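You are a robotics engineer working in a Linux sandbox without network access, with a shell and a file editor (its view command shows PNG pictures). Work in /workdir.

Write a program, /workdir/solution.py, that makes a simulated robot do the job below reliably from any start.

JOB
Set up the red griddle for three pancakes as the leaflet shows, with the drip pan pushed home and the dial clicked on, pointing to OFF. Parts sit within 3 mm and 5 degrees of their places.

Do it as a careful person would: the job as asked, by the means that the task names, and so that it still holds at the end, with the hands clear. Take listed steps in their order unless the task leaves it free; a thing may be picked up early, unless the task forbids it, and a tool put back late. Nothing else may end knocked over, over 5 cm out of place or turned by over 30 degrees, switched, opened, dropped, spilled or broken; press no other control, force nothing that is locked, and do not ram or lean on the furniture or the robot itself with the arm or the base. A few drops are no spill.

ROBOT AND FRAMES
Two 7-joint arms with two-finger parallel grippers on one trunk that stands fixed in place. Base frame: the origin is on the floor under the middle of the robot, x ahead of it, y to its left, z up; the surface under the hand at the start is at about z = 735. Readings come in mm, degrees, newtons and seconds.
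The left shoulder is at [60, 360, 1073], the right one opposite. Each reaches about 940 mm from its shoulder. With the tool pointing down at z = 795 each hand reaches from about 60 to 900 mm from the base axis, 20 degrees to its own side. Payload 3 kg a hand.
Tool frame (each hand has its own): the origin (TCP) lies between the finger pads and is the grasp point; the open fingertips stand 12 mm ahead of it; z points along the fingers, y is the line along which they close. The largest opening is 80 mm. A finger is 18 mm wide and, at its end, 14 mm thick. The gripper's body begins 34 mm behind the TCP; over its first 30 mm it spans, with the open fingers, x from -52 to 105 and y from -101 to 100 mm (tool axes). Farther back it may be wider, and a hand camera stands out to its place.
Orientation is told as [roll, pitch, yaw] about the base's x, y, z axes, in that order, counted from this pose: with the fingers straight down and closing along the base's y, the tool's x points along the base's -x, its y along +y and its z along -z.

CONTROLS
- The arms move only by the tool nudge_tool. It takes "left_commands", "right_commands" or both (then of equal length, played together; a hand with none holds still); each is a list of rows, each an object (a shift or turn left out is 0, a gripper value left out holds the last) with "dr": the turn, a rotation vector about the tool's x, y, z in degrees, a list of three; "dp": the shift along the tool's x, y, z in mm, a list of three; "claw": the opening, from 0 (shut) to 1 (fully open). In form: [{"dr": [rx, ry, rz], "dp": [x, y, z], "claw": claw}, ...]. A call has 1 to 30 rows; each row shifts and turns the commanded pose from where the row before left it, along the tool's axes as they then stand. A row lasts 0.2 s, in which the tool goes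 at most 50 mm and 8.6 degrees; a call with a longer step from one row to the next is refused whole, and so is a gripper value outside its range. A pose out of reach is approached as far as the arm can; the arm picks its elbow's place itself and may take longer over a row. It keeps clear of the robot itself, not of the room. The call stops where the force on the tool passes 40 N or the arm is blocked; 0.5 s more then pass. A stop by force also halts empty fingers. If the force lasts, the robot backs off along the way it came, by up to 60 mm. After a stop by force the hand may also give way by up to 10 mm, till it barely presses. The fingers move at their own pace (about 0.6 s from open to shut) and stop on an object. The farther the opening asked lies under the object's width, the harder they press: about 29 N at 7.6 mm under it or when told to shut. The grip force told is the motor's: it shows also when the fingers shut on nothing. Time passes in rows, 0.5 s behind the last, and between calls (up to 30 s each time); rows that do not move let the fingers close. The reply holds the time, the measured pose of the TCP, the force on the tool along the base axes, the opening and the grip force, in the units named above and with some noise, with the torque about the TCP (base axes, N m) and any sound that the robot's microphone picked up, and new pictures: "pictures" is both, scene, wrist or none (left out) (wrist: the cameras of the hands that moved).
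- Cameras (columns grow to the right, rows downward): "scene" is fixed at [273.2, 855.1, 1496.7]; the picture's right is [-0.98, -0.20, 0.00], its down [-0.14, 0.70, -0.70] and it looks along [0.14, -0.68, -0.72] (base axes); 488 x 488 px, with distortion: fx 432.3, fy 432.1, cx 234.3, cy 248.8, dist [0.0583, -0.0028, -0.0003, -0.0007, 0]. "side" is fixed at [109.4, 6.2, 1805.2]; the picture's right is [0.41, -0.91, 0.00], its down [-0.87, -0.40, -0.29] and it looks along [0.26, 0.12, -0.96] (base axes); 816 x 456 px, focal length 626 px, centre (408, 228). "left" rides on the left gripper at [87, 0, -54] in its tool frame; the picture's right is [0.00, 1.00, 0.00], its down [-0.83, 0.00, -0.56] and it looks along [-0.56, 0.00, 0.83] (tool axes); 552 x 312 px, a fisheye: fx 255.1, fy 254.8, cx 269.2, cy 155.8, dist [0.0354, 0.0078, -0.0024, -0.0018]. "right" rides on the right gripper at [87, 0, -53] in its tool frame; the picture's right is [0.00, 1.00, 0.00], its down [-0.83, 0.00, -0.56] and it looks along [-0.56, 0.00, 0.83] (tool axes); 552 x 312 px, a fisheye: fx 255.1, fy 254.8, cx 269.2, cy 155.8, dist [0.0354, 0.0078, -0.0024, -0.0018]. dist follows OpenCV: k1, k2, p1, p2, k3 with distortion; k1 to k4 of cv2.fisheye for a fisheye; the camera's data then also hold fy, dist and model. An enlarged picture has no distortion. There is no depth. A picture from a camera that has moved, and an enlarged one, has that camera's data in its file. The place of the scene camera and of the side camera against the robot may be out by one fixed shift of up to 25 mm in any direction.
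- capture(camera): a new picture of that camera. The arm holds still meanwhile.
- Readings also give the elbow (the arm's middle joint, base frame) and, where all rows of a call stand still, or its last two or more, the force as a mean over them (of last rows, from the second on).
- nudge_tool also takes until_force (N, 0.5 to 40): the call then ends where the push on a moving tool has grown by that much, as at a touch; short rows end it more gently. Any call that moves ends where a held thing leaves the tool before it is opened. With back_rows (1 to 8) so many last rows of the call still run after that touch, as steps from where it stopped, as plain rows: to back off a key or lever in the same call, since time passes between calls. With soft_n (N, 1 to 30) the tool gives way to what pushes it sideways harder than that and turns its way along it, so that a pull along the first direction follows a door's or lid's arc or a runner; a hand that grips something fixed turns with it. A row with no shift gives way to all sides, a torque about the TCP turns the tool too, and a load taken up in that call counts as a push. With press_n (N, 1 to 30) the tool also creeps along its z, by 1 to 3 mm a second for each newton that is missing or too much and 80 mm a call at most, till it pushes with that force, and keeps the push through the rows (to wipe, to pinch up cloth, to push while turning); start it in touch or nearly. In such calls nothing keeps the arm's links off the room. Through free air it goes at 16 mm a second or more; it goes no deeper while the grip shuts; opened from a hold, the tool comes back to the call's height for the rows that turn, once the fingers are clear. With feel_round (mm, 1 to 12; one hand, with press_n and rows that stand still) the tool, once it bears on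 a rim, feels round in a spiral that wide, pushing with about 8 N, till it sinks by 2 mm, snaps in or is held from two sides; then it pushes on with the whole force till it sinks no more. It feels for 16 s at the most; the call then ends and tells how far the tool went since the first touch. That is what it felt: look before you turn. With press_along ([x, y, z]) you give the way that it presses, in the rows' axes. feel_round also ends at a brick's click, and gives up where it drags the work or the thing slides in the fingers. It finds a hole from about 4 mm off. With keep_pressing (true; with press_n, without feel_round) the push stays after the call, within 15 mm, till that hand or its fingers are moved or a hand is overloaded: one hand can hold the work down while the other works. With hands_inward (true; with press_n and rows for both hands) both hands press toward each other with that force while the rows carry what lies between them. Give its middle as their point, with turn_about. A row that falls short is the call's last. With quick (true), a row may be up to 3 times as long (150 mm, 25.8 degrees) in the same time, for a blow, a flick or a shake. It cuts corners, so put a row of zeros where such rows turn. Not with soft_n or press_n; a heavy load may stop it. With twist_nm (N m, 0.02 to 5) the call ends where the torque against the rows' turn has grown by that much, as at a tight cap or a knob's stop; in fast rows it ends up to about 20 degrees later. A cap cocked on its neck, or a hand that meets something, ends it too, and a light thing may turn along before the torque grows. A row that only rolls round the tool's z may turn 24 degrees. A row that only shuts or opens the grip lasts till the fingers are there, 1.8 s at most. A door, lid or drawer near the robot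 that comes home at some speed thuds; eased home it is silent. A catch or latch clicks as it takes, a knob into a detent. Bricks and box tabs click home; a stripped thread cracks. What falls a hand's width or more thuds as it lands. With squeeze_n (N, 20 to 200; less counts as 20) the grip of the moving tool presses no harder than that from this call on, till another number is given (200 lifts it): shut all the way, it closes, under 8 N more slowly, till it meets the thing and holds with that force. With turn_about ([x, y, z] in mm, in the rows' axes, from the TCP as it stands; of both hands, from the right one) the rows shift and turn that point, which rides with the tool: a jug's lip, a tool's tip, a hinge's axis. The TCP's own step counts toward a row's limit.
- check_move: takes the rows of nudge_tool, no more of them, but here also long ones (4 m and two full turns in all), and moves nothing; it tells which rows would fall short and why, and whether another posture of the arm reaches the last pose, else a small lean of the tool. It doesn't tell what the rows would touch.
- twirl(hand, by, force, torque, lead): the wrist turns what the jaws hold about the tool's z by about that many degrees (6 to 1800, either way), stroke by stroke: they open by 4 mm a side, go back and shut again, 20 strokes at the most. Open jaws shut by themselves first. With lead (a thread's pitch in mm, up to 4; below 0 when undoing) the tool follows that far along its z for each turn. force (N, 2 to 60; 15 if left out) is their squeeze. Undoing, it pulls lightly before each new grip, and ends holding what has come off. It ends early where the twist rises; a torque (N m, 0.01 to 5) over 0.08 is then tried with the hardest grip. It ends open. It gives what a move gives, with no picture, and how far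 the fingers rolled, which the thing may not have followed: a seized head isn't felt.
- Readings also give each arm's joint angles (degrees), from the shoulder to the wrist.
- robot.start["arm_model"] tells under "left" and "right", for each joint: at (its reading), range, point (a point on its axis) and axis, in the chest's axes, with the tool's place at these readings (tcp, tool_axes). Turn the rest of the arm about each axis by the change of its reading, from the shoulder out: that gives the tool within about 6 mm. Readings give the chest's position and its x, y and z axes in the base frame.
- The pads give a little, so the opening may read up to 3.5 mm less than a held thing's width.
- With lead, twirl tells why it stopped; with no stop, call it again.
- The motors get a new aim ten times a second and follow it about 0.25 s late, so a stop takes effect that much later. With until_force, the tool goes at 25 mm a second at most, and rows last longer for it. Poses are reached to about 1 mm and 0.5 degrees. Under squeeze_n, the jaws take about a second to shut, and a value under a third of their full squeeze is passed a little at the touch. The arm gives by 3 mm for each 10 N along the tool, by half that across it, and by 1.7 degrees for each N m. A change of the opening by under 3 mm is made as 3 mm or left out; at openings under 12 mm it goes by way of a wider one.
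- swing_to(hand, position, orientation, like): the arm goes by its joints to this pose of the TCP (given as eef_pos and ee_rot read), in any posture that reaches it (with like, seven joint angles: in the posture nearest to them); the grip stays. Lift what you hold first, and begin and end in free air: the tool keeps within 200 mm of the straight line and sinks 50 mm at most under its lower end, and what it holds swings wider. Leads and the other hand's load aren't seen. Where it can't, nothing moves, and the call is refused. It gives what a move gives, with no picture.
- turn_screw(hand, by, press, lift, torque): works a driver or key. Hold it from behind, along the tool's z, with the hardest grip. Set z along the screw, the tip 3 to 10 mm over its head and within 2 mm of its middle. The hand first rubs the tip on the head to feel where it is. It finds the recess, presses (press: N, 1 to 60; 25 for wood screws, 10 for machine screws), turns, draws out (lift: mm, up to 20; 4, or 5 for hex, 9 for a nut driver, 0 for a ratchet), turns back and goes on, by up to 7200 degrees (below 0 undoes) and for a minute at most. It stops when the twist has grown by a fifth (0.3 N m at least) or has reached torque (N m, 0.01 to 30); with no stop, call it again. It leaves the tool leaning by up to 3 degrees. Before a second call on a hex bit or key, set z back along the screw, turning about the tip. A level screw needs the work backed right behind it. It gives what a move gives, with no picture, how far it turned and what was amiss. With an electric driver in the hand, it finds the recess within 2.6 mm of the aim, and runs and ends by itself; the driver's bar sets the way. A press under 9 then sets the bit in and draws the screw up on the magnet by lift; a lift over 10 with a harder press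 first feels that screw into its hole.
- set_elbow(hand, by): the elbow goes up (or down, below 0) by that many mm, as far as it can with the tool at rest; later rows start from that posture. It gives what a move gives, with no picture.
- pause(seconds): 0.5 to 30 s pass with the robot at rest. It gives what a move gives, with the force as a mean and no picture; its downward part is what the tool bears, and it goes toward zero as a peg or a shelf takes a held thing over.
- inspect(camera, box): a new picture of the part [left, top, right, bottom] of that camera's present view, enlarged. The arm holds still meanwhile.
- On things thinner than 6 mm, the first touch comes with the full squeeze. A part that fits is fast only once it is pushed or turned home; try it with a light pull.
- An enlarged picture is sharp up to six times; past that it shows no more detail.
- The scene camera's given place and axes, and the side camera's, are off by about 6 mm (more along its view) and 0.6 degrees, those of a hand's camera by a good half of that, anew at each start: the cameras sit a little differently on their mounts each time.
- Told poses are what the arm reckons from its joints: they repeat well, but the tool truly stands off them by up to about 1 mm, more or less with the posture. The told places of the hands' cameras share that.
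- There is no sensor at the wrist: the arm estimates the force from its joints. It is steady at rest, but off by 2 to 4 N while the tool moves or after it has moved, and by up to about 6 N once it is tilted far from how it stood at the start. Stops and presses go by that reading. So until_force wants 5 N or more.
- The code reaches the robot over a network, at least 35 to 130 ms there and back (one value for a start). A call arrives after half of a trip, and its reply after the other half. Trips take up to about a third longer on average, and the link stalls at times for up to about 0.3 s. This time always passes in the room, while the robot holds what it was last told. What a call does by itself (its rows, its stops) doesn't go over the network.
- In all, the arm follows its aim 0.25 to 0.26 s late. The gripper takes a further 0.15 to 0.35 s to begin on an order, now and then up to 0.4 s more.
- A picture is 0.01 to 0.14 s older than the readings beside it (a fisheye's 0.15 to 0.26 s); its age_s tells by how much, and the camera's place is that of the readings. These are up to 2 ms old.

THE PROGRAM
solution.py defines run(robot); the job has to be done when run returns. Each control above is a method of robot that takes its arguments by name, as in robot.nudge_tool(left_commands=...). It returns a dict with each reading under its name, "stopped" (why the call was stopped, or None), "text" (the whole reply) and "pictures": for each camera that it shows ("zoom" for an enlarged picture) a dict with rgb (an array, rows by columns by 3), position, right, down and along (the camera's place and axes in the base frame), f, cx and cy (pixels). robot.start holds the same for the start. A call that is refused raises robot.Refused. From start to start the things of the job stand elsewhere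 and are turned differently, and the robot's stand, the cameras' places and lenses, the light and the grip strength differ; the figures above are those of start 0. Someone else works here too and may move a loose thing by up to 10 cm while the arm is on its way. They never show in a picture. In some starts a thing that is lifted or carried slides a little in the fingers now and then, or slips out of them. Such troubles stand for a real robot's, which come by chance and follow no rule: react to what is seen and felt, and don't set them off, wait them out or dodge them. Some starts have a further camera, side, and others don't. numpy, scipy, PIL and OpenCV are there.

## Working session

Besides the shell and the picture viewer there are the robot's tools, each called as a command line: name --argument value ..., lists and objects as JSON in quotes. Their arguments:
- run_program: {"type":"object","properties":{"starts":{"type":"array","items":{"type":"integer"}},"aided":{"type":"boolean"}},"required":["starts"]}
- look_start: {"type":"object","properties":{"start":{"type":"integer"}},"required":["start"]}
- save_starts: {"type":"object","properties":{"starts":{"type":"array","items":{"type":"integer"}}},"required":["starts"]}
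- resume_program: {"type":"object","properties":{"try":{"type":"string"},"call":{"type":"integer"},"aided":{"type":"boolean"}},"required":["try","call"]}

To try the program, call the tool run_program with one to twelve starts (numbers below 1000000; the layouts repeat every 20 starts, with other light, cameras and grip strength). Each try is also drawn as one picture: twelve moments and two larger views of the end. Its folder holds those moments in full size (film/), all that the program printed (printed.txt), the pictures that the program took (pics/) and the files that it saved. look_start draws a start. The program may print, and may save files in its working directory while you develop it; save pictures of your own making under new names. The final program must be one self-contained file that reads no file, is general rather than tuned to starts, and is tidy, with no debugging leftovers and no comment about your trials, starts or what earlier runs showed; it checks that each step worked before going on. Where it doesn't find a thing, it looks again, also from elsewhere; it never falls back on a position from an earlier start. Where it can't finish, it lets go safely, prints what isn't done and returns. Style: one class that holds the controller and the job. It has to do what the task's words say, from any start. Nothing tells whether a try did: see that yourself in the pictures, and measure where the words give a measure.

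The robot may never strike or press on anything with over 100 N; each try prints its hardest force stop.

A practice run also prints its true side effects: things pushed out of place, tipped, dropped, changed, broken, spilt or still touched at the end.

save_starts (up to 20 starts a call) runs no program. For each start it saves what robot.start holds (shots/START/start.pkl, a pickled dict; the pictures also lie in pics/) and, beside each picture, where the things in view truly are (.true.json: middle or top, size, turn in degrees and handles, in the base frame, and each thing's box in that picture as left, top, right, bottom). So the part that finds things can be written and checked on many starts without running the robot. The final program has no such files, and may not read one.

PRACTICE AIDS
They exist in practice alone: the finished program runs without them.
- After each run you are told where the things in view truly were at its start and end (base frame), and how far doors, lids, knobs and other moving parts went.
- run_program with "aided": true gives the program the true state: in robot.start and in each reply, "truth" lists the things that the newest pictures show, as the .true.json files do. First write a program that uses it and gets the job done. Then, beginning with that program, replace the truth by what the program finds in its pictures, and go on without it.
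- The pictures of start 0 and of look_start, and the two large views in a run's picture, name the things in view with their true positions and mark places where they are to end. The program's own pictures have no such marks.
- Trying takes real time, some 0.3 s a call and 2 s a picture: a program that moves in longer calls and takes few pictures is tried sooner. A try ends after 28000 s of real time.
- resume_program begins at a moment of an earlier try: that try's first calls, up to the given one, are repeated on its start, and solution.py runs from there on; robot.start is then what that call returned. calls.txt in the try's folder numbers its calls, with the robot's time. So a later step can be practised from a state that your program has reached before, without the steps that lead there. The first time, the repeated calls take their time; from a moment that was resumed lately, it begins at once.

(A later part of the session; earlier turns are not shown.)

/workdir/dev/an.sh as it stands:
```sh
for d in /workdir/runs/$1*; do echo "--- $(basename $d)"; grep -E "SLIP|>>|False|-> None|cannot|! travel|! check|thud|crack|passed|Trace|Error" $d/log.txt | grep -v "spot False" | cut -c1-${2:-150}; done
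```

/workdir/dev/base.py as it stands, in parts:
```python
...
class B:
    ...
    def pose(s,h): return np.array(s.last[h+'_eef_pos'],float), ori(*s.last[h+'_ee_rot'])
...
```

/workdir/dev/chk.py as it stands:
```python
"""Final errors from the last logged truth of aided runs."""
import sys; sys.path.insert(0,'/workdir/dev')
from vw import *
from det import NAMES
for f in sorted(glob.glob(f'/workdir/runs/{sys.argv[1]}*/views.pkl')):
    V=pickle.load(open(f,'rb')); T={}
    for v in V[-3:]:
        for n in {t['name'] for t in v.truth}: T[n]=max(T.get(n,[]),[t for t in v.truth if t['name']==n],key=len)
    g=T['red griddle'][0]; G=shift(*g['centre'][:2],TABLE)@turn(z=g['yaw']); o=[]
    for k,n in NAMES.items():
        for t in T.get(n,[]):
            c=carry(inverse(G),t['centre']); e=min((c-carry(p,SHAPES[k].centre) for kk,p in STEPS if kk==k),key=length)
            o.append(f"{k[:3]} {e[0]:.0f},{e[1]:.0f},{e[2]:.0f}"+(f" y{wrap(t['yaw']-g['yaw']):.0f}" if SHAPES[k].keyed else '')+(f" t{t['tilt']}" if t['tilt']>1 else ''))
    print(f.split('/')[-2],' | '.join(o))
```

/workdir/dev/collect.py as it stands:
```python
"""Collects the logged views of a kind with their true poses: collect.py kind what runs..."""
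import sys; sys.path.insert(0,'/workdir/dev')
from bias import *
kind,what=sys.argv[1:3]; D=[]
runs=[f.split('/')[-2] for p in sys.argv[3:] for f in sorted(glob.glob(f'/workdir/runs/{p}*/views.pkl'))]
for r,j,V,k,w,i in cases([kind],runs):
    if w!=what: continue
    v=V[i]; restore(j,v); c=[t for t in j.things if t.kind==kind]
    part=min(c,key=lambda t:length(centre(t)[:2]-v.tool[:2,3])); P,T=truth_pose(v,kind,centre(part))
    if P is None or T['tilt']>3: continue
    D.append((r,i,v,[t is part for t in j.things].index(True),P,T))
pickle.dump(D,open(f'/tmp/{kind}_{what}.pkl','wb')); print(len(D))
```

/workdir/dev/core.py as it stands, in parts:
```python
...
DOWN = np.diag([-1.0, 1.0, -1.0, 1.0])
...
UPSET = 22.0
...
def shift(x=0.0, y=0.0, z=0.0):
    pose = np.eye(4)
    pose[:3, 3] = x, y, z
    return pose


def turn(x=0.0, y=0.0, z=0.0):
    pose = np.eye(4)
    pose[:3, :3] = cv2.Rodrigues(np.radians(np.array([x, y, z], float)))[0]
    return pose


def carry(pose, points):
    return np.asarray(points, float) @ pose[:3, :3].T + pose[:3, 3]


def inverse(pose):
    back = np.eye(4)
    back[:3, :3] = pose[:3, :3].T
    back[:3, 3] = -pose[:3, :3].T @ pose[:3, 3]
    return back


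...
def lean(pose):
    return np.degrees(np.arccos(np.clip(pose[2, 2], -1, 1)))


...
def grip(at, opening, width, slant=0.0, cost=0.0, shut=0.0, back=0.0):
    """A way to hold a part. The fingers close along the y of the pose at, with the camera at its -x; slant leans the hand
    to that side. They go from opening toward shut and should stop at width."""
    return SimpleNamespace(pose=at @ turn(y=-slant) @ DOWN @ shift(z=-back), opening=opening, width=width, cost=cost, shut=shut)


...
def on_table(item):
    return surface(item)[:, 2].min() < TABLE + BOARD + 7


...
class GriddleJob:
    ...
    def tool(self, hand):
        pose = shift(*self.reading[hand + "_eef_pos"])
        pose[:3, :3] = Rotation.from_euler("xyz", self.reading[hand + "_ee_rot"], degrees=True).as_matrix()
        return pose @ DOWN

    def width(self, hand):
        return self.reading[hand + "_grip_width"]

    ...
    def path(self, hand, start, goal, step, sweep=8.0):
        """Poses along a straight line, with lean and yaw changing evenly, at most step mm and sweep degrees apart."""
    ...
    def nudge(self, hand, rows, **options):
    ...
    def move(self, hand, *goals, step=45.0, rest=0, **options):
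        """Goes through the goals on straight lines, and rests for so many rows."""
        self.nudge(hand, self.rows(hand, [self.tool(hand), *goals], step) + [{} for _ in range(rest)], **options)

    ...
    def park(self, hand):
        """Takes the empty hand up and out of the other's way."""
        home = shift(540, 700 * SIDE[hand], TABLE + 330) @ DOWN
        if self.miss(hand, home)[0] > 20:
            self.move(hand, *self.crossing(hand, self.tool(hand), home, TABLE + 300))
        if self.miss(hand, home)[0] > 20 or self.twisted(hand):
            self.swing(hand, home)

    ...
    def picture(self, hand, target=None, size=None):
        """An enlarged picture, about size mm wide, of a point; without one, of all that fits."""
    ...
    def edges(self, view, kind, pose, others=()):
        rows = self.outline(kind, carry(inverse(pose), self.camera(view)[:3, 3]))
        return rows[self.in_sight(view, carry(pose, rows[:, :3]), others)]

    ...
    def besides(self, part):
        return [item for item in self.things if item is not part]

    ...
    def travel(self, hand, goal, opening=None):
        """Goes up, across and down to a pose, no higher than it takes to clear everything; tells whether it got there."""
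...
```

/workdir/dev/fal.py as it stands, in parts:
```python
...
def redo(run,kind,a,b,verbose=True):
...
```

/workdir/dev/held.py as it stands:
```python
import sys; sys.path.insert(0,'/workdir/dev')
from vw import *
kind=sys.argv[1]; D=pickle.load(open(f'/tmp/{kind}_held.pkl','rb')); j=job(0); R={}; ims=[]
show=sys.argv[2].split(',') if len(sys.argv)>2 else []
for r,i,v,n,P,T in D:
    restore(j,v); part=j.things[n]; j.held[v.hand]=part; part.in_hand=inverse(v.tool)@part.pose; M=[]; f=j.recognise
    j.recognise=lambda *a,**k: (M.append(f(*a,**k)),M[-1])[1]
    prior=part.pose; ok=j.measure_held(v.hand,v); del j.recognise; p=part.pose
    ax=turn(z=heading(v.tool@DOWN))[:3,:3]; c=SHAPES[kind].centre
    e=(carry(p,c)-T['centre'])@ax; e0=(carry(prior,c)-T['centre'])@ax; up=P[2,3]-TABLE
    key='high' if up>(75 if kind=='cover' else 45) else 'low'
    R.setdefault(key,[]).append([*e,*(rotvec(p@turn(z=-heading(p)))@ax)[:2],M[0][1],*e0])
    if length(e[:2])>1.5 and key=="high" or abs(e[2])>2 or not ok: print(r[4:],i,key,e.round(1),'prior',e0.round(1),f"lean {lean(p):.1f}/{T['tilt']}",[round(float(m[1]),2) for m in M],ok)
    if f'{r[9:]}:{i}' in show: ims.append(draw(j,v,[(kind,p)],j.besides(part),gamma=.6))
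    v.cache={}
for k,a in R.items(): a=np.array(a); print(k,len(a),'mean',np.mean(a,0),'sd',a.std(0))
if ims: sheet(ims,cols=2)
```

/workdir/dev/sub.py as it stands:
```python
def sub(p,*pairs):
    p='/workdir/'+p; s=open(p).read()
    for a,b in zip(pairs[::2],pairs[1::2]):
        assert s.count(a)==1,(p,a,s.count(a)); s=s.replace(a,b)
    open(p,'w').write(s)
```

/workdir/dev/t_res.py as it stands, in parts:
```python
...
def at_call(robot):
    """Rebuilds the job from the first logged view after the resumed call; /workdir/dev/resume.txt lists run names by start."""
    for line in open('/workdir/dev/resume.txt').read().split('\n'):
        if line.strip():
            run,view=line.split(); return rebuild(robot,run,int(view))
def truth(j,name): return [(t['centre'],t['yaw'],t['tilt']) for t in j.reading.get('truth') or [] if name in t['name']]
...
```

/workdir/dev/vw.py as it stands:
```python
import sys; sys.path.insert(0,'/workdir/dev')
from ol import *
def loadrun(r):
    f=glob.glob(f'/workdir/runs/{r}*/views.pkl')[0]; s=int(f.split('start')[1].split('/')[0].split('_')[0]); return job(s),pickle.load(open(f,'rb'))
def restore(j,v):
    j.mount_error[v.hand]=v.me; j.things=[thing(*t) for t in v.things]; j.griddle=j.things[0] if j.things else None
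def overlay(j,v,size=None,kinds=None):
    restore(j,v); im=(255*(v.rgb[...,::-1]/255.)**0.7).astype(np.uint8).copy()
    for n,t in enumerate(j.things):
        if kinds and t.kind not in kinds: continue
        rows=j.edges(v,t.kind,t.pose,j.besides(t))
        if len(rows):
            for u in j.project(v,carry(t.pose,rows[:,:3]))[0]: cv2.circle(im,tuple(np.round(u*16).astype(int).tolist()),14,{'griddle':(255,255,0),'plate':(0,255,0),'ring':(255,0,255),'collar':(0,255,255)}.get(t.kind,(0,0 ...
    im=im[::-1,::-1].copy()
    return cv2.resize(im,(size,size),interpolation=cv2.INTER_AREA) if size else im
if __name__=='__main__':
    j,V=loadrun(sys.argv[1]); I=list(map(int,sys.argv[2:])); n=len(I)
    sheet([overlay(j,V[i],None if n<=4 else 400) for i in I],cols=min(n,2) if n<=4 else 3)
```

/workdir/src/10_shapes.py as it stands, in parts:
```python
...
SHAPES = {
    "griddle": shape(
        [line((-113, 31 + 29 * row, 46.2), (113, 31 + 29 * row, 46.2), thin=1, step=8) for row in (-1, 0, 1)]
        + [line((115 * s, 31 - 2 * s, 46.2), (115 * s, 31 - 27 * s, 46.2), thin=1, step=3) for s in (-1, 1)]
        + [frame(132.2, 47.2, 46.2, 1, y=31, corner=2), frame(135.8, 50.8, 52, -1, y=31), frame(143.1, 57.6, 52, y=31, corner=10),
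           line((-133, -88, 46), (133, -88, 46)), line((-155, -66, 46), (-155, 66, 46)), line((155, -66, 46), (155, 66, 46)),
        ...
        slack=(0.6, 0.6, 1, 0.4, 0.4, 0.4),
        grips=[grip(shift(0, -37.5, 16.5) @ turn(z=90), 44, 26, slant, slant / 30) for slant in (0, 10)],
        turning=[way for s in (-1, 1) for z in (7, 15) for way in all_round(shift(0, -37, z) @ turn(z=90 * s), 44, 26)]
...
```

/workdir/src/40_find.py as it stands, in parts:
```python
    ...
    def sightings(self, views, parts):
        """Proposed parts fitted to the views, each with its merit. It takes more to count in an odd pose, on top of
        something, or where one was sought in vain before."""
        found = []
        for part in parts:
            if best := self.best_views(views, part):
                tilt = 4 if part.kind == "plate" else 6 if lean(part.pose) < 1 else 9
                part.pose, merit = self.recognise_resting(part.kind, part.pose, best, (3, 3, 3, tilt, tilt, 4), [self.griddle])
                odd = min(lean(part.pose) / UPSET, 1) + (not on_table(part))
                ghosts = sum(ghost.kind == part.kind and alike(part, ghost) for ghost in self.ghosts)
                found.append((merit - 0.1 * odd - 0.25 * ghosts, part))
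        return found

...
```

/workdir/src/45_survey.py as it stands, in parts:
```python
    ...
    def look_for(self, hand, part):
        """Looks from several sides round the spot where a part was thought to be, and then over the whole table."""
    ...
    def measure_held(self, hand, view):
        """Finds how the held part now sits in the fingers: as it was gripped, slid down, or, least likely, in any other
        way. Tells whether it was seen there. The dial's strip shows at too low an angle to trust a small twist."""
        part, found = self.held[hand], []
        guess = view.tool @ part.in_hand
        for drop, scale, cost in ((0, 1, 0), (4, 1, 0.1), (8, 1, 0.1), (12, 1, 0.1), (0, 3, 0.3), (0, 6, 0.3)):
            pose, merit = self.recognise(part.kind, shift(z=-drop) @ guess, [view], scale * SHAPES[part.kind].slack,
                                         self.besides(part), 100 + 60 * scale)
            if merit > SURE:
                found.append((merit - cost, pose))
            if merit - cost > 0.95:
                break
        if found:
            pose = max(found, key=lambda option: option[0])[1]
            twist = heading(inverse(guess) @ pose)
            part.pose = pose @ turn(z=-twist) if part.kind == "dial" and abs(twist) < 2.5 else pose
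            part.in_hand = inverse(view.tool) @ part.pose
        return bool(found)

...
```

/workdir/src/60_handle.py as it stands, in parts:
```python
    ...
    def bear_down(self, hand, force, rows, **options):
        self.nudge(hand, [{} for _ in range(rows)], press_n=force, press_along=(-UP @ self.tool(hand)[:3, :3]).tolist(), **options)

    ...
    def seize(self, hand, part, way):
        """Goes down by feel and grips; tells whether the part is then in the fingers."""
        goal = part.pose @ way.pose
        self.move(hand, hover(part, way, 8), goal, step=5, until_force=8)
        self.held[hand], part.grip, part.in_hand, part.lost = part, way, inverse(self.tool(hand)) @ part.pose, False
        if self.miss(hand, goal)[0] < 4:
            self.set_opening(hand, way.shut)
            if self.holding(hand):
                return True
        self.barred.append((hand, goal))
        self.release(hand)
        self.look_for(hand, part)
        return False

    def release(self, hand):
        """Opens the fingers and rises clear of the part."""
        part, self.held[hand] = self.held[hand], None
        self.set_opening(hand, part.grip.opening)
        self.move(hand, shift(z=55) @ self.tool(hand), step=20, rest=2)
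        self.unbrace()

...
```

run_program --starts '[40,41,42,43,44]' --aided true

```text
start 40: the program ran to its end; ended at 466 s after 271 calls; force stops 0; side effects: none; picture: runs/022_start40/film.png
truly, at the start (base frame, mm): red griddle middle [506.0, 177.0, 765.0], turned -89.0 degrees; griddle plate middle [445.0, 555.0, 758.0], turned 0.0 degrees; pancake ring middle [344.0, 291.0, 755.0], turned -49.0 degrees; paper collar middle [362.0, 53.0, 761.0], turned -3.0 degrees; steam cover middle [268.0, -147.0, 786.0], turned 104.0 degrees; pancake ring middle [393.0, 418.0, 763.0], turned -115.0 degrees; paper collar middle [486.0, -133.0, 769.0], turned 116.0 degrees; steam cover middle [440.0, -288.0, 786.0], turned -164.0 degrees; pancake ring middle [575.0, 421.0, 763.0], turned -90.0 degrees; paper collar middle [605.0, -96.0, 769.0], turned -15.0 degrees; steam cover middle [607.0, -190.0, 788.0], turned 174.0 degrees; drip pan middle [388.0, -47.0, 754.0], turned -90.0 degrees; heat dial middle [388.0, -143.0, 752.0], turned -29.0 degrees; beater whisk middle [685.0, -361.0, 819.0], turned -90.0 degrees; whisk rack middle [685.0, -395.0, 800.0], turned -90.0 degrees; beater whisk middle [685.0, -429.0, 819.0], turned -90.0 degrees
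truly, at the end (base frame, mm): red griddle middle [506.0, 177.0, 765.0], turned -89.0 degrees; griddle plate middle [536.0, 177.0, 796.0], turned -90.0 degrees; pancake ring middle [531.0, 177.0, 806.0], turned -78.0 degrees; paper collar middle [532.0, 177.0, 812.0], turned 43.0 degrees; steam cover middle [532.0, 263.0, 831.0], turned 105.0 degrees; pancake ring middle [531.0, 264.0, 806.0], turned -67.0 degrees; paper collar middle [532.0, 263.0, 812.0], turned 116.0 degrees; steam cover middle [531.0, 92.0, 831.0], turned -164.0 degrees; pancake ring middle [533.0, 91.0, 806.0], turned -88.0 degrees; paper collar middle [533.0, 90.0, 812.0], turned 30.0 degrees; steam cover middle [532.0, 177.0, 831.0], turned 175.0 degrees; drip pan middle [439.0, 247.0, 756.0], turned -89.0 degrees; heat dial middle [449.0, 77.0, 792.0], turned -89.0 degrees; brass pinion middle [553.0, -711.0, 743.0], turned -90.0 degrees; brass pinion middle [553.0, -655.0, 743.0], turned -90.0 degrees; thumb nut middle [553.0, -772.0, 743.0], turned -90.0 degrees
The griddle is set up.

start 41: the program ran to its end; ended at 515 s after 275 calls; force stops 0; side effects: none; picture: runs/022_start41/film.png
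truly, at the start (base frame, mm): red griddle middle [550.0, 225.0, 765.0], turned -90.0 degrees; griddle plate middle [603.0, 634.0, 758.0], turned 169.0 degrees; pancake ring middle [375.0, 349.0, 755.0], turned 62.0 degrees; paper collar middle [413.0, -93.0, 769.0], turned -172.0 degrees; steam cover middle [393.0, -222.0, 788.0], turned 69.0 degrees; pancake ring middle [436.0, 475.0, 763.0], turned 36.0 degrees; paper collar middle [520.0, -91.0, 769.0], turned 21.0 degrees; steam cover middle [495.0, -179.0, 788.0], turned -90.0 degrees; pancake ring middle [633.0, 438.0, 763.0], turned 106.0 degrees; paper collar middle [672.0, -55.0, 767.0], turned -115.0 degrees; steam cover middle [602.0, -222.0, 788.0], turned -115.0 degrees; drip pan middle [369.0, 70.0, 751.0], turned 24.0 degrees; heat dial middle [457.0, 24.0, 752.0], turned -173.0 degrees; beater whisk middle [735.0, -311.0, 819.0], turned -90.0 degrees; beater whisk middle [735.0, -379.0, 819.0], turned -90.0 degrees; whisk rack middle [735.0, -345.0, 800.0], turned -90.0 degrees
truly, at the end (base frame, mm): red griddle middle [550.0, 225.0, 765.0], turned -90.0 degrees; griddle plate middle [581.0, 226.0, 796.0], turned -90.0 degrees; pancake ring middle [576.0, 312.0, 806.0], turned 106.0 degrees; paper collar middle [576.0, 312.0, 812.0], turned -172.0 degrees; steam cover middle [575.0, 225.0, 831.0], turned 73.0 degrees; pancake ring middle [576.0, 226.0, 806.0], turned 82.0 degrees; paper collar middle [576.0, 226.0, 812.0], turned -54.0 degrees; steam cover middle [575.0, 312.0, 831.0], turned -90.0 degrees; pancake ring middle [576.0, 140.0, 806.0], turned 75.0 degrees; paper collar middle [576.0, 139.0, 812.0], turned -115.0 degrees; steam cover middle [576.0, 139.0, 831.0], turned -83.0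 degrees; drip pan middle [484.0, 296.0, 755.0], turned -90.0 degrees; heat dial middle [492.0, 125.0, 792.0], turned -90.0 degrees; thumb nut middle [603.0, -722.0, 743.0], turned -90.0 degrees; brass pinion middle [603.0, -661.0, 743.0], turned -90.0 degrees; thumb nut middle [603.0, -784.0, 743.0], turned -90.0 degrees
The griddle is set up.

start 42: the program ran to its end; ended at 571 s after 319 calls; force stops 0; side effects: none; picture: runs/022_start42/film.png
truly, at the start (base frame, mm): red griddle middle [594.0, 228.0, 765.0], turned -91.0 degrees; griddle plate middle [645.0, 647.0, 758.0], turned -171.0 degrees; pancake ring middle [440.0, 475.0, 763.0], turned -90.0 degrees; paper collar middle [437.0, -79.0, 769.0], turned -90.0 degrees; steam cover middle [433.0, -179.0, 788.0], turned -90.0 degrees; pancake ring middle [525.0, 442.0, 763.0], turned -25.0 degrees; paper collar middle [545.0, -82.0, 769.0], turned -90.0 degrees; steam cover middle [556.0, -238.0, 786.0], turned -104.0 degrees; pancake ring middle [662.0, 448.0, 763.0], turned -115.0 degrees; paper collar middle [685.0, -79.0, 769.0], turned -94.0 degrees; steam cover middle [683.0, -188.0, 788.0], turned -88.0 degrees; drip pan middle [488.0, 3.0, 754.0], turned -90.0 degrees; heat dial middle [610.0, 34.0, 752.0], turned 108.0 degrees; white prep board middle [545.0, -93.0, 739.0], turned -90.0 degrees; beater whisk middle [785.0, -311.0, 819.0], turned -90.0 degrees; whisk rack middle [785.0, -345.0, 800.0], turned -90.0 degrees
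truly, at the end (base frame, mm): red griddle middle [594.0, 228.0, 765.0], turned -91.0 degrees; griddle plate middle [625.0, 226.0, 796.0], turned -91.0 degrees; pancake ring middle [623.0, 312.0, 806.0], turned -61.0 degrees; paper collar middle [621.0, 227.0, 812.0], turned -45.0 degrees; steam cover middle [622.0, 313.0, 831.0], turned -91.0 degrees; pancake ring middle [621.0, 226.0, 806.0], turned 49.0 degrees; paper collar middle [623.0, 312.0, 812.0], turned -92.0 degrees; steam cover middle [621.0, 227.0, 831.0], turned 135.0 degrees; pancake ring middle [619.0, 140.0, 806.0], turned -87.0 degrees; paper collar middle [620.0, 140.0, 812.0], turned -68.0 degrees; steam cover middle [618.0, 141.0, 831.0], turned -59.0 degrees; drip pan middle [529.0, 299.0, 756.0], turned -91.0 degrees; heat dial middle [534.0, 129.0, 792.0], turned -91.0 degrees; thumb nut middle [653.0, -722.0, 743.0], turned -90.0 degrees; brass pinion middle [653.0, -661.0, 743.0], turned -90.0 degrees; thumb nut middle [653.0, -784.0, 743.0], turned -90.0 degrees
The griddle is set up.

start 43: the program ran to its end; ended at 524 s after 294 calls; force stops 0; side effects: none; picture: runs/022_start43/film.png
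truly, at the start (base frame, mm): red griddle middle [518.0, 165.0, 765.0], turned -95.0 degrees; griddle plate middle [545.0, 598.0, 758.0], turned 12.0 degrees; pancake ring middle [353.0, 352.0, 761.0], turned -126.0 degrees; paper collar middle [336.0, 52.0, 761.0], turned -179.0 degrees; steam cover middle [278.0, -274.0, 785.0], turned 131.0 degrees; pancake ring middle [459.0, 392.0, 763.0], turned 78.0 degrees; paper collar middle [445.0, -132.0, 769.0], turned -90.0 degrees; steam cover middle [478.0, -241.0, 788.0], turned 151.0 degrees; pancake ring middle [550.0, 425.0, 763.0], turned -90.0 degrees; paper collar middle [582.0, -66.0, 769.0], turned -87.0 degrees; steam cover middle [589.0, -273.0, 785.0], turned 179.0 degrees; drip pan middle [329.0, -62.0, 754.0], turned 130.0 degrees; heat dial middle [515.0, -47.0, 752.0], turned -65.0 degrees; leaflet middle [763.0, 266.0, 868.0], turned -92.0 degrees; beater whisk middle [685.0, -361.0, 819.0], turned -90.0 degrees; whisk rack middle [685.0, -395.0, 800.0], turned -90.0 degrees
truly, at the end (base frame, mm): red griddle middle [518.0, 165.0, 765.0], turned -95.0 degrees; griddle plate middle [549.0, 163.0, 796.0], turned -95.0 degrees; pancake ring middle [551.0, 249.0, 806.0], turned -71.0 degrees; paper collar middle [536.0, 78.0, 812.0], turned 175.0 degrees; steam cover middle [543.0, 162.0, 831.0], turned 123.0 degrees; pancake ring middle [544.0, 163.0, 806.0], turned 72.0 degrees; paper collar middle [544.0, 163.0, 812.0], turned -50.0 degrees; steam cover middle [551.0, 249.0, 831.0], turned 143.0 degrees; pancake ring middle [536.0, 78.0, 806.0], turned -95.0 degrees; paper collar middle [552.0, 249.0, 812.0], turned -75.0 degrees; steam cover middle [536.0, 77.0, 831.0], turned -142.0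 degrees; drip pan middle [456.0, 241.0, 755.0], turned -96.0 degrees; heat dial middle [451.0, 71.0, 792.0], turned -95.0 degrees; brass pinion middle [553.0, -711.0, 743.0], turned -90.0 degrees; pump collar middle [560.0, 764.0, 744.0], turned -90.0 degrees; brass pinion middle [553.0, -655.0, 743.0], turned -90.0 degrees
The griddle is set up.

start 44: the program ran to its end; ended at 573 s after 302 calls; force stops 1, the hardest at 40 N; side effects: none; picture: runs/022_start44/film.png
truly, at the start (base frame, mm): red griddle middle [562.0, 135.0, 765.0], turned -90.0 degrees; griddle plate middle [599.0, 583.0, 757.0], turned -172.0 degrees; pancake ring middle [404.0, 386.0, 763.0], turned 125.0 degrees; paper collar middle [390.0, -174.0, 769.0], turned -89.0 degrees; steam cover middle [324.0, -269.0, 787.0], turned 28.0 degrees; pancake ring middle [401.0, 285.0, 759.0], turned -122.0 degrees; paper collar middle [498.0, -175.0, 769.0], turned -89.0 degrees; steam cover middle [456.0, -277.0, 788.0], turned -20.0 degrees; pancake ring middle [523.0, 365.0, 763.0], turned 50.0 degrees; paper collar middle [606.0, -170.0, 769.0], turned -89.0 degrees; steam cover middle [612.0, -269.0, 788.0], turned -89.0 degrees; drip pan middle [375.0, -38.0, 752.0], turned -163.0 degrees; heat dial middle [584.0, -94.0, 752.0], turned -19.0 degrees; beater whisk middle [735.0, -411.0, 819.0], turned -90.0 degrees; leaflet middle [824.0, 191.0, 868.0], turned -89.0 degrees; whisk rack middle [735.0, -445.0, 800.0], turned -90.0 degrees
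truly, at the end (base frame, mm): red griddle middle [562.0, 135.0, 765.0], turned -90.0 degrees; griddle plate middle [592.0, 136.0, 796.0], turned -90.0 degrees; pancake ring middle [588.0, 222.0, 806.0], turned 169.0 degrees; paper collar middle [586.0, 49.0, 812.0], turned -90.0 degrees; steam cover middle [587.0, 222.0, 831.0], turned 32.0 degrees; pancake ring middle [586.0, 136.0, 806.0], turned -92.0 degrees; paper collar middle [588.0, 222.0, 812.0], turned -89.0 degrees; steam cover middle [586.0, 49.0, 831.0], turned -20.0 degrees; pancake ring middle [586.0, 50.0, 806.0], turned 49.0 degrees; paper collar middle [586.0, 137.0, 812.0], turned -42.0 degrees; steam cover middle [587.0, 137.0, 831.0], turned -88.0 degrees; drip pan middle [496.0, 206.0, 755.0], turned -90.0 degrees; heat dial middle [503.0, 35.0, 792.0], turned -90.0 degrees; beater jar middle [635.0, -595.0, 791.0], turned -90.0 degrees; pump collar middle [610.0, 714.0, 744.0], turned -90.0 degrees; brass pinion middle [603.0, -705.0, 743.0], turned -90.0 degrees
The griddle is set up.
```

```bash
cd /workdir; sh dev/an.sh 022 | grep -v ">> review"; python3 dev/chk.py 022; grep -h "! call" runs/022*/log.txt | grep -v -E "TOUCH|left the tool|snap" | cut -c1-180
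```

```text
--- 022_start40
   confirm v28 False [0.15 0.18] d (0.0,0.0,0.0) y0.0 t[0. 0.] z6.6 lean 0.1 
  >> look_for call 66
  approach -> False
--- 022_start41
  >> put_aside call 243
--- 022_start42
  >> look_for call 218
  seize -> False w80.0 F[ 0.8  0.8 -0.2] J[24, 2, 3, 131, 7, 46, -83]
  >> look_for call 233
  seize -> False w80.0 F[-0.6  1.2 -0.2] J[24, 17, 12, 103, 11, 80, 33]
  >> put_aside call 246
  >> put_aside call 286
--- 022_start43
  push -> False off [  0.6 -13.    1.4] w4.4 F[ 0.2 -1.  -3. ] J[6, 30, 14, 121, -14, 30, -65] yaw -95 strain 0.00
  push -> False off [  0.8 -13.8   2.9] w4.4 F[ 0.9  0.6 -2.5] J[4, 29, 15, 122, -12, 30, -66] yaw -95 strain 0.00
   held v27 False [0.21 0.21 0.19 0.18 0.55 0.57] d (0.0,0.0,0.0) y0.0 t[0. 0.]
  line_up -> None w4.4 F[ 1.   1.1 -2.7] J[-2, 12, 23, 138, -2, 28, -72]
  >> put_aside call 64
  check -> False off [436.3 -39.  107.2]
  >> swing right True w43.5 F[ 0.5  1.8 -1. ] J[30, 19, -71, 110, 20, 65, -49] -> w43.5 F[-0.5 -0.6 -0.3] J[-36, 7, 1, 110, 0, 62, -35]
--- 022_start44
  >> look_for call 221
  seize -> False w79.8 F[-0.7 -1.3 -0.7] J[-18, 15, 67, 118, 5, 72, 48]
  >> put_aside call 234
   ! call 258 t493.4 nudge_tool stopped in row 4 (left hand): the force on the tool passed its limit at 40 N (the readings are from after the stop); t
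  push -> False off [ 0.3 73.3  0.2] w25.4 F[ 1.  -0.5  0.8] J[47, 46, 14, 101, -17, 35, 71] yaw 0 strain 0.00
022_start40 pla 1,-1,-0 y-1 | rin 0,-1,-0 | rin -1,1,-0 | rin 0,-1,-0 | col 1,-0,-0 | col 1,1,-0 | col 2,-1,-0 | cov 1,1,-0 | cov -1,-2,-0 | cov 0,-0,-0 | pan -1,1,1 y0 | dia -1,-1,-1 y0
022_start41 pla -1,0,-0 y0 | rin -1,0,-0 | rin -1,0,-0 | rin -1,0,-0 | col -1,0,-0 | col -1,0,-0 | col 0,0,-0 | cov 0,-1,-0 | cov -1,-1,-0 | cov 0,0,-0 | pan -1,0,0 y0 | dia 0,0,-0 y0
022_start42 pla 1,0,-0 y0 | rin 2,2,-0 | rin 2,1,-0 | rin 2,1,-0 | col 1,1,-0 | col 2,2,-0 | col 2,2,-0 | cov 1,1,-0 | cov 1,1,-0 | cov 1,-0,-0 | pan 0,0,1 y0 | dia 0,-0,-0 y0
022_start43 pla -1,0,-0 y0 | rin -1,-0,-0 | rin -0,0,-0 | rin -1,-0,-0 | col -1,-0,-0 | col -0,0,-0 | col -1,1,-0 | cov 1,-1,-0 | cov -1,-0,-0 | cov 0,-0,-0 | pan -0,-2,0 y-1 t2 | dia -0,-1,-0 y0
022_start44 pla -1,-1,-0 y0 | rin -1,0,-0 | rin -1,-2,-0 | rin -1,-2,-0 | col 0,-2,-0 | col -1,0,-0 | col -2,-2,-0 | cov -1,-1,-0 | cov 0,-2,-0 | cov -2,-1,-0 | pan -1,0,0 y0 | dia 0,-1,-0 y0
   ! call 306 t550.4 nudge_tool stopped in row 2 (right hand): it sank and bears again, or is held from two sides; the commanded pose is now the measured one 
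   ! call 258 t493.4 nudge_tool stopped in row 4 (left hand): the force on the tool passed its limit at 40 N (the readings are from after the stop); the commanded 
```

```bash
cd /workdir && sed -n '/== plate/,/== ring/p' runs/022_start43/log.txt | cut -c1-165 | head -32; echo; sed -n '/== pan/,/== dial/p' runs/022_start42/log.txt | cut -c1-165 | head -22; echo;  sed -n '/== pan/,/== dial/p' runs/022_start44/log.txt | cut -c1-165
```

```text
== plate 0 call 44 t67.9
  plan call 44 0s left cost 2.0 at (-434.3,-12.9,7.2) y107.2 t[0. 0.] grip 0 yaw 12 lean 0 spot False
   confirm v21 True [1.11 1.10 1.10] d (-0.9,0.9,0.2) y-0.0 t[-0.  0.] z7.4 lean 0.1 
   confirm v22 True [1.12 1.11 1.11] d (0.4,-1.1,-0.1) y-0.0 t[-0.1  0. ] z7.3 lean 0.1 
  seize -> True w4.4 F[ 0.8 -0.6  1.4] J[-20, 33, -9, 124, 13, 24, -28]
   held v23 True [1.07] d (-0.5,0.9,-0.4) y-0.6 t[0.1 0.2]
   base v24 True [1.10] d (0.2,0.8,0.4) y-0.1 t[ 0. -0.] z0.3
   ! call 57 t102.5 nudge_tool TOUCH 
   held v25 True [0.88 0.82 0.30 1.06] d (-0.3,0.7,-11.8) y-0.1 t[-0.5  1.2]
  push -> False off [  0.6 -13.    1.4] w4.4 F[ 0.2 -1.  -3. ] J[6, 30, 14, 121, -14, 30, -65] yaw -95 strain 0.00
   held v26 True [0.48 0.27 0.38 0.69 0.88 0.88] d (-0.3,1.0,-11.8) y0.2 t[-0.4  2.8]
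  push -> False off [  0.8 -13.8   2.9] w4.4 F[ 0.9  0.6 -2.5] J[4, 29, 15, 122, -12, 30, -66] yaw -95 strain 0.00
   held v27 False [0.21 0.21 0.19 0.18 0.55 0.57] d (0.0,0.0,0.0) y0.0 t[0. 0.]
  line_up -> None w4.4 F[ 1.   1.1 -2.7] J[-2, 12, 23, 138, -2, 28, -72]
  >> put_aside call 64
   held v29 True [0.26 0.28 0.20 0.11 0.35 1.07] d (-0.8,-1.4,23.8) y-0.1 t[ 1.2 -4. ]
   ! call 68 t119.2 nudge_tool TOUCH 
   confirm v30 True [1.02 1.02 1.02] d (0.2,0.3,-0.2) y0.0 t[0.  0.3] z7.1 lean 0.2 
  >> review call 71
   base v31 True [1.09] d (-0.4,-1.1,-0.3) y0.0 t[0. 0.] z-0.0
  review left ['plate', 'ring', 'ring']
  check -> False off [436.3 -39.  107.2]
  plan call 77 0s left cost 2.0 at (-434.0,-13.8,7.2) y107.2 t[-0.  -0.2] grip 0 yaw 12 lean 0 spot False
   confirm v34 True [1.11 1.08 1.08] d (-0.4,0.0,0.2) y0.1 t[ 0.1 -0.1] z7.3 lean 0.1 
   confirm v35 True [1.13 1.11 1.11] d (0.3,-0.3,0.2) y-0.1 t[-0.  0.] z7.6 lean 0.2 
  seize -> True w4.4 F[ 1.6 -0.5  1.4] J[-24, 33, -6, 124, 9, 23, -26]
   held v36 True [1.09] d (-0.7,1.0,-0.5) y-0.4 t[-0.1  0.4]
   base v37 True [1.10] d (-1.0,0.7,-0.4) y-0.0 t[0. 0.] z-0.4
   held v38 True [0.94 0.87 0.31 0.58 0.96 0.94] d (-0.1,-0.6,-0.2) y-0.2 t[-1.5 -0. ]
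  push -> True off [ 0.9 -0.9  1.7] w4.4 F[ 1.1  0.8 -1.8] J[3, 31, 17, 122, -17, 30, -63] yaw -95 strain 0.00
   confirm v39 True [0.96 0.88 0.88] d (-0.5,1.8,1.8) y0.3 t[ 1.6 -0. ] z46.6 lean 0.1 
  check -> True off [1.1 0.8 0.2]

== pan -70 call 210 t356.5
  plan call 210 0s right cost 5.5 at (226.6,-101.3,4.2) y1.6 t[-0.  0.] grip 1 yaw 0 lean 10 spot False
   confirm v81 True [1.22 1.22 1.24] d (0.2,1.7,1.5) y-0.4 t[ 0.1 -0. ] z5.7 lean 0.0 
   confirm v82 True [1.12 1.14 1.13] d (-0.1,-0.8,1.6) y0.0 t[ 0.1 -0. ] z7.4 lean 0.1 
   ! call 216 t364.4 nudge_tool TOUCH 
  >> look_for call 218
  detect v83-85 5s: [('pan', '(226.2,-100.0,27.6) y-29.3 t[ -40.9 -170.1]')] missing {}
  seize -> False w80.0 F[ 0.8  0.8 -0.2] J[24, 2, 3, 131, 7, 46, -83]
  plan call 224 2s left cost 12.8 at (226.2,-100.0,27.6) y-29.3 t[ -40.9 -170.1] grip T4 yaw 0 lean 22 spot (-280.1,-20.0,42.1) y-90.0 t[ 0.  66.3]
   confirm v86 True [0.98] d (0.3,0.7,-1.6) y0.4 t[ 0.9 -3.7] z29.2 lean 178.8 
   confirm v87 True [0.86] d (0.4,-0.7,-0.8) y0.1 t[-1.6 -1.9] z30.0 lean 177.8 
   ! call 231 t398.3 nudge_tool TOUCH 
  >> look_for call 233
  detect v88-90 6s: [('pan', '(226.5,-100.0,6.7) y0.7 t[ 0.2 -0.4]')] missing {}
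  seize -> False w80.0 F[-0.6  1.2 -0.2] J[24, 17, 12, 103, 11, 80, 33]
  plan call 239 0s left cost 14.6 at (226.5,-100.0,6.7) y0.7 t[ 0.2 -0.4] grip 0 yaw -1 lean 0 spot (350.0,-20.0,0.0) y0.0 t[0. 0.]
   confirm v91 True [1.25 1.26 1.23] d (-0.3,0.7,-0.8) y0.1 t[-0.2  0.4] z5.9 lean 0.0 
   confirm v92 True [1.20 1.19 1.19] d (0.1,-0.3,1.1) y0.1 t[0.4 0.1] z7.0 lean 0.4 
  seize -> True w25.6 F[1.9 1.4 0.2] J[34, 32, 7, 129, -12, 19, 50]
  >> put_aside call 246
   held v93 True [1.11] d (-0.2,-0.1,0.9) y-0.0 t[ 0.  -0.1]
   ! call 250 t433.4 nudge_tool TOUCH 

== pan -70 call 212 t400.3
  plan call 212 1s left cost 6.7 at (173.2,-186.1,-0.7) y-72.7 t[0. 0.] grip 1 yaw -73 lean 10 spot (350.0,-20.0,0.0) y0.0 t[0. 0.]
   confirm v81 True [0.84 0.79 0.83] d (-1.3,1.1,-0.5) y1.1 t[-0.1 -0. ] z-1.2 lean 0.1 
   confirm v82 True [0.73 0.72 0.47 1.06 0.48] d (1.2,0.5,6.4) y-0.4 t[ 7.4 -1.4] z5.3 lean 7.5 
   ! call 219 t415.7 nudge_tool TOUCH 
  >> look_for call 221
  detect v83-85 6s: [('pan', '(172.5,-185.8,-2.5) y-72.4 t[-0.  -0.1]')] missing {}
  seize -> False w79.8 F[-0.7 -1.3 -0.7] J[-18, 15, 67, 118, 5, 72, 48]
  plan call 227 0s left cost 15.0 at (172.5,-185.8,-2.5) y-72.4 t[-0.  -0.1] grip 0 yaw -73 lean 0 spot (350.0,-20.0,0.0) y0.0 t[0. 0.]
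   confirm v86 True [1.18 0.78] d (0.1,3.5,5.5) y0.2 t[ 7.5 -1.6] z3.1 lean 7.7 
   confirm v87 True [1.09] d (0.6,-0.4,1.7) y0.3 t[-0.1  0.2] z4.7 lean 7.5 
  seize -> True w25.4 F[ 0.1 -1.1  1.4] J[12, 34, 27, 138, -55, 11, 16]
  >> put_aside call 234
   held v88 True [0.74 0.94 1.07] d (0.1,0.9,-4.5) y-0.0 t[-0.9  0.1]
   ! call 238 t452.9 nudge_tool TOUCH 
   confirm v89 True [1.23 1.19 1.23] d (-0.4,-1.6,-0.1) y-0.8 t[ 0.6 -0.1] z6.0 lean 0.7 
  plan call 241 0s right cost 2.2 at (349.3,-20.6,5.9) y-0.7 t[0.7 0.1] grip 0 yaw -1 lean 1 spot False
   confirm v90 True [1.26 1.26 1.26] d (0.7,-0.3,0.0) y0.4 t[-0.6 -0.1] z6.0 lean 0.1 
   confirm v91 True [1.13 1.14 1.13] d (0.5,0.1,1.0) y-0.3 t[ 0. -0.] z7.0 lean 0.1 
  seize -> True w25.4 F[ 1.  -2.5  2.4] J[11, 26, 5, 141, -10, 13, 27]
   held v92 True [1.29] d (0.2,-0.1,0.7) y0.0 t[-0.  0.]
   base v93 True [1.10] d (0.5,-0.5,0.1) y0.0 t[0. 0.] z0.1
   ! call 255 t486.7 nudge_tool TOUCH 
  brace True left (-150.4,40.6,51.2) y134.6 t[  0.1 -45.3] w0.0 F[-9.5 -1.  27.3] J[-7, 33, 4, 119, 61, 52, -9]
     soft [ 0.9 -0.5  0.8] [-1.7 -2.  -1.9] [array([ 0.1, 73.1,  0.2])]
   ! call 258 t493.4 nudge_tool stopped in row 4 (left hand): the force on the tool passed its limit at 40 N (the readings are from after the stop); the commanded 
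  push -> False off [ 0.3 73.3  0.2] w25.4 F[ 1.  -0.5  0.8] J[47, 46, 14, 101, -17, 35, 71] yaw 0 strain 0.00
   held v94 True [1.24] d (-0.2,-0.2,0.1) y-0.1 t[0.1 0. ]
   base v95 True [1.10] d (-0.2,-0.0,-0.0) y0.0 t[0. 0.] z0.1
   ! call 265 t501.9 nudge_tool TOUCH 
  brace True left (-149.7,39.9,51.7) y134.8 t[ -0.1 -45.3] w0.0 F[-12.8  -1.   27.5] J[-7, 33, 4, 119, 61, 52, -9]
     soft [-14.3  -4.6   3.6] [-8.   4.7 26.7] [array([ 0.6, 11.3,  0.3])]
     soft [-13.8  -6.9   3.2] [-8.2  4.7 26.7] [array([0.8, 0.9, 0.3])]
     soft [-18.8  -7.3   5.8] [-8.5  4.4 27.3] [array([ 0.7, -1.1,  0.4])]
  push -> True off [ 0.7 -1.1  0.4] w25.4 F[-5.8 -2.3  0.7] J[44, 52, 12, 89, -15, 41, 64] yaw -0 strain 0.00
   base v96 True [1.10] d (0.0,0.1,-0.1) y-0.0 t[0. 0.] z-0.0
   confirm v97 True [0.90] d (-0.1,0.4,0.1) y0.1 t[1.  0.2] z9.1 lean 1.1 
  check -> True off [ 0.8 -1.4  1.1]
== dial 100 call 277 t529.3
```

```bash
cd /workdir/dev && python3 - <<'E'
from sub import sub
sub('src/45_survey.py','''        guess = view.tool @ part.in_hand
        for drop''','''        guess, others = view.tool @ part.in_hand, self.besides(part)
        expected = 0.85 * len(self.edges(view, part.kind, guess, others))
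        for drop''',
'''scale * SHAPES[part.kind].slack,
                                         self.besides(part), 100 + 60 * scale)
''','''scale * SHAPES[part.kind].slack, others, 100 + 60 * scale)
            merit *= min(1, len(self.edges(view, part.kind, pose, others)) / max(expected, 1))
''')
sub('src/10_shapes.py','grips=[grip(shift(0, -37.5, 16.5) @ turn(z=90), 44, 26, slant, slant / 30) for slant in (0, 10)],',
'grips=[grip(shift(0, y, 16.5) @ turn(z=90), 44, 26, slant, slant / 30) for y, slant in ((-38.5, 0), (-40.5, 10))],')
sub('src/40_find.py','odd = min(lean(part.pose) / UPSET, 1) + (not on_table(part))','odd = np.interp(lean(part.pose), (0, UPSET, 120, 160), (0, 1, 1, 3)) + (not on_table(part))')
sub('src/60_handle.py','''        self.release(hand)
        self.look_for(hand, part)
        return False
''','''        self.release(hand)
        return False
''')
E
cd /workdir; python3 dev/build.py; python3 dev/collect.py plate held 020 021 022; python3 dev/held.py plate;  python3 dev/held.py pan | tail -2; python3 - <<'E'
import sys; sys.path.insert(0,'/workdir/dev')
from fal import *
redo('022_start42','pan',83,85); redo('022_start44','pan',83,85)
E
cat > dev/t_x.py <<'E'
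def experiment(robot):
    j=at_call(robot); j.park('right'); h='left'
    def st(): r=j.reading; return f"{carry(inverse(j.griddle.pose)@j.tool(h),(0,0,12))} w{j.width(h)} F{np.array(r[h+'_contact_force'])}"
    for name,x,y,op in (('A',-149,40,0),('B',-139,54,0),('C',-136,54,0),('D',-139,54,14)):
        for k in range(3):
            tip=j.griddle.pose@shift(x+k-1,y,46)@turn(y=-45)@turn(z=135)@DOWN@shift(z=-12)
            j.travel(h,shift(z=40)@tip,op); j.move(h,tip,step=4,until_force=6); a=st()
            j.bear_down(h,28,10,keep_pressing=True); b=st(); s1=bool(j.stopped)
            j.nudge('right',[{'dp':[0,0,(-1)**k*-2]} for _ in range(15)]); print(name,k,a,'|',b,s1,'|',st(),bool(j.stopped))
            j.move(h,shift(z=40)@j.tool(h),step=10)
    j.picture(h); print(truth(j,'red griddle'))
E
python3 dev/build.py dev/t_log.py dev/t_res.py dev/t_tumble.py dev/t_x.py
```

```text
33
start15 25 high [-1.2  1.4  0.3] prior [-0.7  1.  -0.5] lean 1.0/0 [0.93, 0.9, 0.29, 0.56, 0.88, 0.85] True
start41 25 high [-1.4 -0.7 -0.5] prior [-1.3 -0.4 -0.7] lean 2.5/0 [1.0] True
start43 26 high [ 0.2  0.2 -2.2] prior [ -0.7   1.1 -12.5] lean 1.7/1 [0.41, 0.3, 0.37, 0.67, 0.88, 0.87] True
high 33 mean [-0.32  0.1  -0.59 -0.28  0.02  1.   -0.24 -0.09 -0.8 ] sd [0.58 0.61 0.51 1.   0.39 0.13 0.63 0.61 2.12]
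low 17 mean [-0.18  0.08 -0.77 -0.2   0.2   1.09 -0.39 -0.03 -1.  ] sd [1.15 0.69 0.9  0.27 0.25 0.22 1.47 0.78 1.08]
high 21 mean [ 0.    0.14 -0.45  0.05  0.01  1.05  0.09  0.08  0.02] sd [0.65 0.52 0.38 0.18 0.5  0.18 0.74 0.55 2.33]
83 85 truth ([489.0, 4.0, 754.0], 0) -> [('pan', array([489.,   5., 750.]), 0)] [(np.float64(0.99), 0, 4), (np.float64(0.97), 10, 2), (np.float64(0.81), 12, 2), (np.float64(0.77), 11, 6), (np.float64(0.71), 175, 1), (np.float64(0.41), 85, 165)]
83 85 truth ([375.0, -38.0, 752.0], 7) -> [('pan', array([375., -36., 745.]), 0)] [(np.float64(0.9), 0, 7), (np.float64(0.75), 19, 8), (np.float64(0.57), 177, 5), (np.float64(0.5), 29, 4), (np.float64(0.38), 1, 20), (np.float64(0.26), 6, 149)]
```

resume_program --try "014_start7" --call 217 --aided true

```text
start 7: the program ran to its end; ended at 532 s after 62 calls; force stops 0; side effects: none; picture: runs/023_start7/film.png
truly, at the start (base frame, mm): red griddle middle [504.0, 282.0, 765.0], turned -95.0 degrees; griddle plate middle [489.0, 676.0, 758.0], turned 0.0 degrees; pancake ring middle [332.0, 475.0, 763.0], turned 113.0 degrees; paper collar middle [337.0, -29.0, 769.0], turned -90.0 degrees; steam cover middle [333.0, -129.0, 788.0], turned -90.0 degrees; pancake ring middle [448.0, 557.0, 763.0], turned -93.0 degrees; paper collar middle [445.0, -32.0, 769.0], turned -90.0 degrees; steam cover middle [445.0, -129.0, 788.0], turned -90.0 degrees; pancake ring middle [591.0, 550.0, 763.0], turned 5.0 degrees; paper collar middle [553.0, -29.0, 769.0], turned -90.0 degrees; steam cover middle [568.0, -189.0, 786.0], turned 26.0 degrees; drip pan middle [388.0, 53.0, 754.0], turned -90.0 degrees; heat dial middle [321.0, 151.0, 744.0], turned 70.0 degrees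; beater whisk middle [685.0, -261.0, 819.0], turned -90.0 degrees; whisk rack middle [685.0, -295.0, 800.0], turned -90.0 degrees; beater whisk middle [685.0, -329.0, 819.0], turned -90.0 degrees
truly, at the end (base frame, mm): red griddle middle [504.0, 282.0, 765.0], turned -95.0 degrees; griddle plate middle [534.0, 279.0, 796.0], turned -95.0 degrees; pancake ring middle [536.0, 365.0, 806.0], turned 137.0 degrees; paper collar middle [521.0, 193.0, 812.0], turned -49.0 degrees; steam cover middle [528.0, 280.0, 831.0], turned -93.0 degrees; pancake ring middle [529.0, 279.0, 806.0], turned -72.0 degrees; paper collar middle [529.0, 279.0, 812.0], turned -50.0 degrees; steam cover middle [537.0, 365.0, 831.0], turned -95.0 degrees; pancake ring middle [521.0, 193.0, 806.0], turned -1.0 degrees; paper collar middle [536.0, 365.0, 812.0], turned -95.0 degrees; steam cover middle [522.0, 194.0, 831.0], turned 69.0 degrees; drip pan middle [388.0, 53.0, 754.0], turned -90.0 degrees; heat dial middle [321.0, 151.0, 744.0], turned 70.0 degrees; leaflet middle [745.0, 320.0, 868.0], turned -92.0 degrees; white prep board middle [445.0, 593.0, 739.0], turned -90.0 degrees; thumb nut middle [553.0, -672.0, 743.0], turned -90.0 degrees
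A 0 [-149.6   40.1   52. ] w0.0 F[-1.1 -1.3  0.2] | [-153.4   41.7   48.4] w0.0 F[-2.5  0.5 24.2] False | [-153.7   41.8   48. ] w0.0 F[-4.2  2.8 28.2] False
A 1 [-149.7   40.4   52. ] w0.0 F[-1.   0.9  3.1] | [-153.4   41.9   48.2] w0.0 F[-2.3  4.  26. ] False | [-153.3   41.9   48.2] w0.0 F[-3.   3.8 28.8] False
A 2 [-148.2   40.7   53.5] w0.0 F[-1.2 -0.2  1.9] | [-152.    42.3   49.3] w0.0 F[-4.4  2.7 26.1] False | [-152.    42.3   49.3] w0.0 F[-3.3  2.7 27.3] False
B 0 [-139.8   53.8   57. ] w0.0 F[ 0.  -1.3  3.5] | [-139.9   53.7   56.8] w0.0 F[-8.3 -3.1 27.7] False | [-139.9   53.8   56.8] w0.0 F[-8.  -3.1 27.7] False
B 1 [-139.3   54.    57.1] w0.0 F[-0.5 -0.5  2.8] | [-139.3   53.9   56.9] w0.0 F[-8.3 -3.4 27.7] False | [-139.3   54.    56.9] w0.0 F[-8.4 -3.2 27.8] False
B 2 [-138.8   53.8   57.3] w0.0 F[0.3 0.9 2.5] | [-138.9   53.9   57.1] w0.0 F[-9.5 -0.7 27.3] False | [-138.9   54.    57.1] w0.0 F[-9.7 -0.5 27.4] False
C 0 [-137.2   53.7   58.5] w0.0 F[-1.2 -0.1  2. ] | [-138.5   55.    56.9] w0.0 F[-9.6 -0.6 26.6] False | [-138.5   55.1   56.9] w0.0 F[-9.3 -0.5 26.5] False
C 1 [-136.6   53.8   59.1] w0.0 F[-0.1 -0.9  1.9] | [-138.5   54.5   57.1] w0.0 F[-5.3 -0.9 28.7] False | [-138.5   54.5   57.1] w0.0 F[-5.3 -0.9 28.8] False
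C 2 [-135.3   53.6   60.3] w0.0 F[ 1.3 -1.5  2.3] | [-137.3   55.    58. ] w0.0 F[-4.8 -0.3 27.8] False | [-137.5   55.    57.9] w0.0 F[-4.9 -0.1 27.8] False
D 0 [-140.    54.3   61.3] w14.0 F[-0.6 -1.1  2.5] | [-140.4   54.3   60.7] w12.6 F[-9.1 -2.5 27.7] False | [-140.4   54.3   60.7] w12.6 F[-8.9 -2.4 27.6] False
D 1 [-138.8   53.8   61.3] w14.0 F[ 0.2 -0.6  3.5] | [-139.2   53.7   60.4] w12.8 F[-9.5 -2.3 28.1] False | [-139.2   53.8   60.4] w12.8 F[-9.2 -2.4 28.1] False
D 2 [-137.8   53.7   61.4] w14.0 F[-0.6 -0.9  2.5] | [-138.2   53.6   60.4] w12.4 F[-8.2 -4.1 27.7] False | [-138.2   53.6   60.4] w12.4 F[-8.  -4.  27.6] False
[([504.0, 282.0, 765.0], -95.0, 0)]
```

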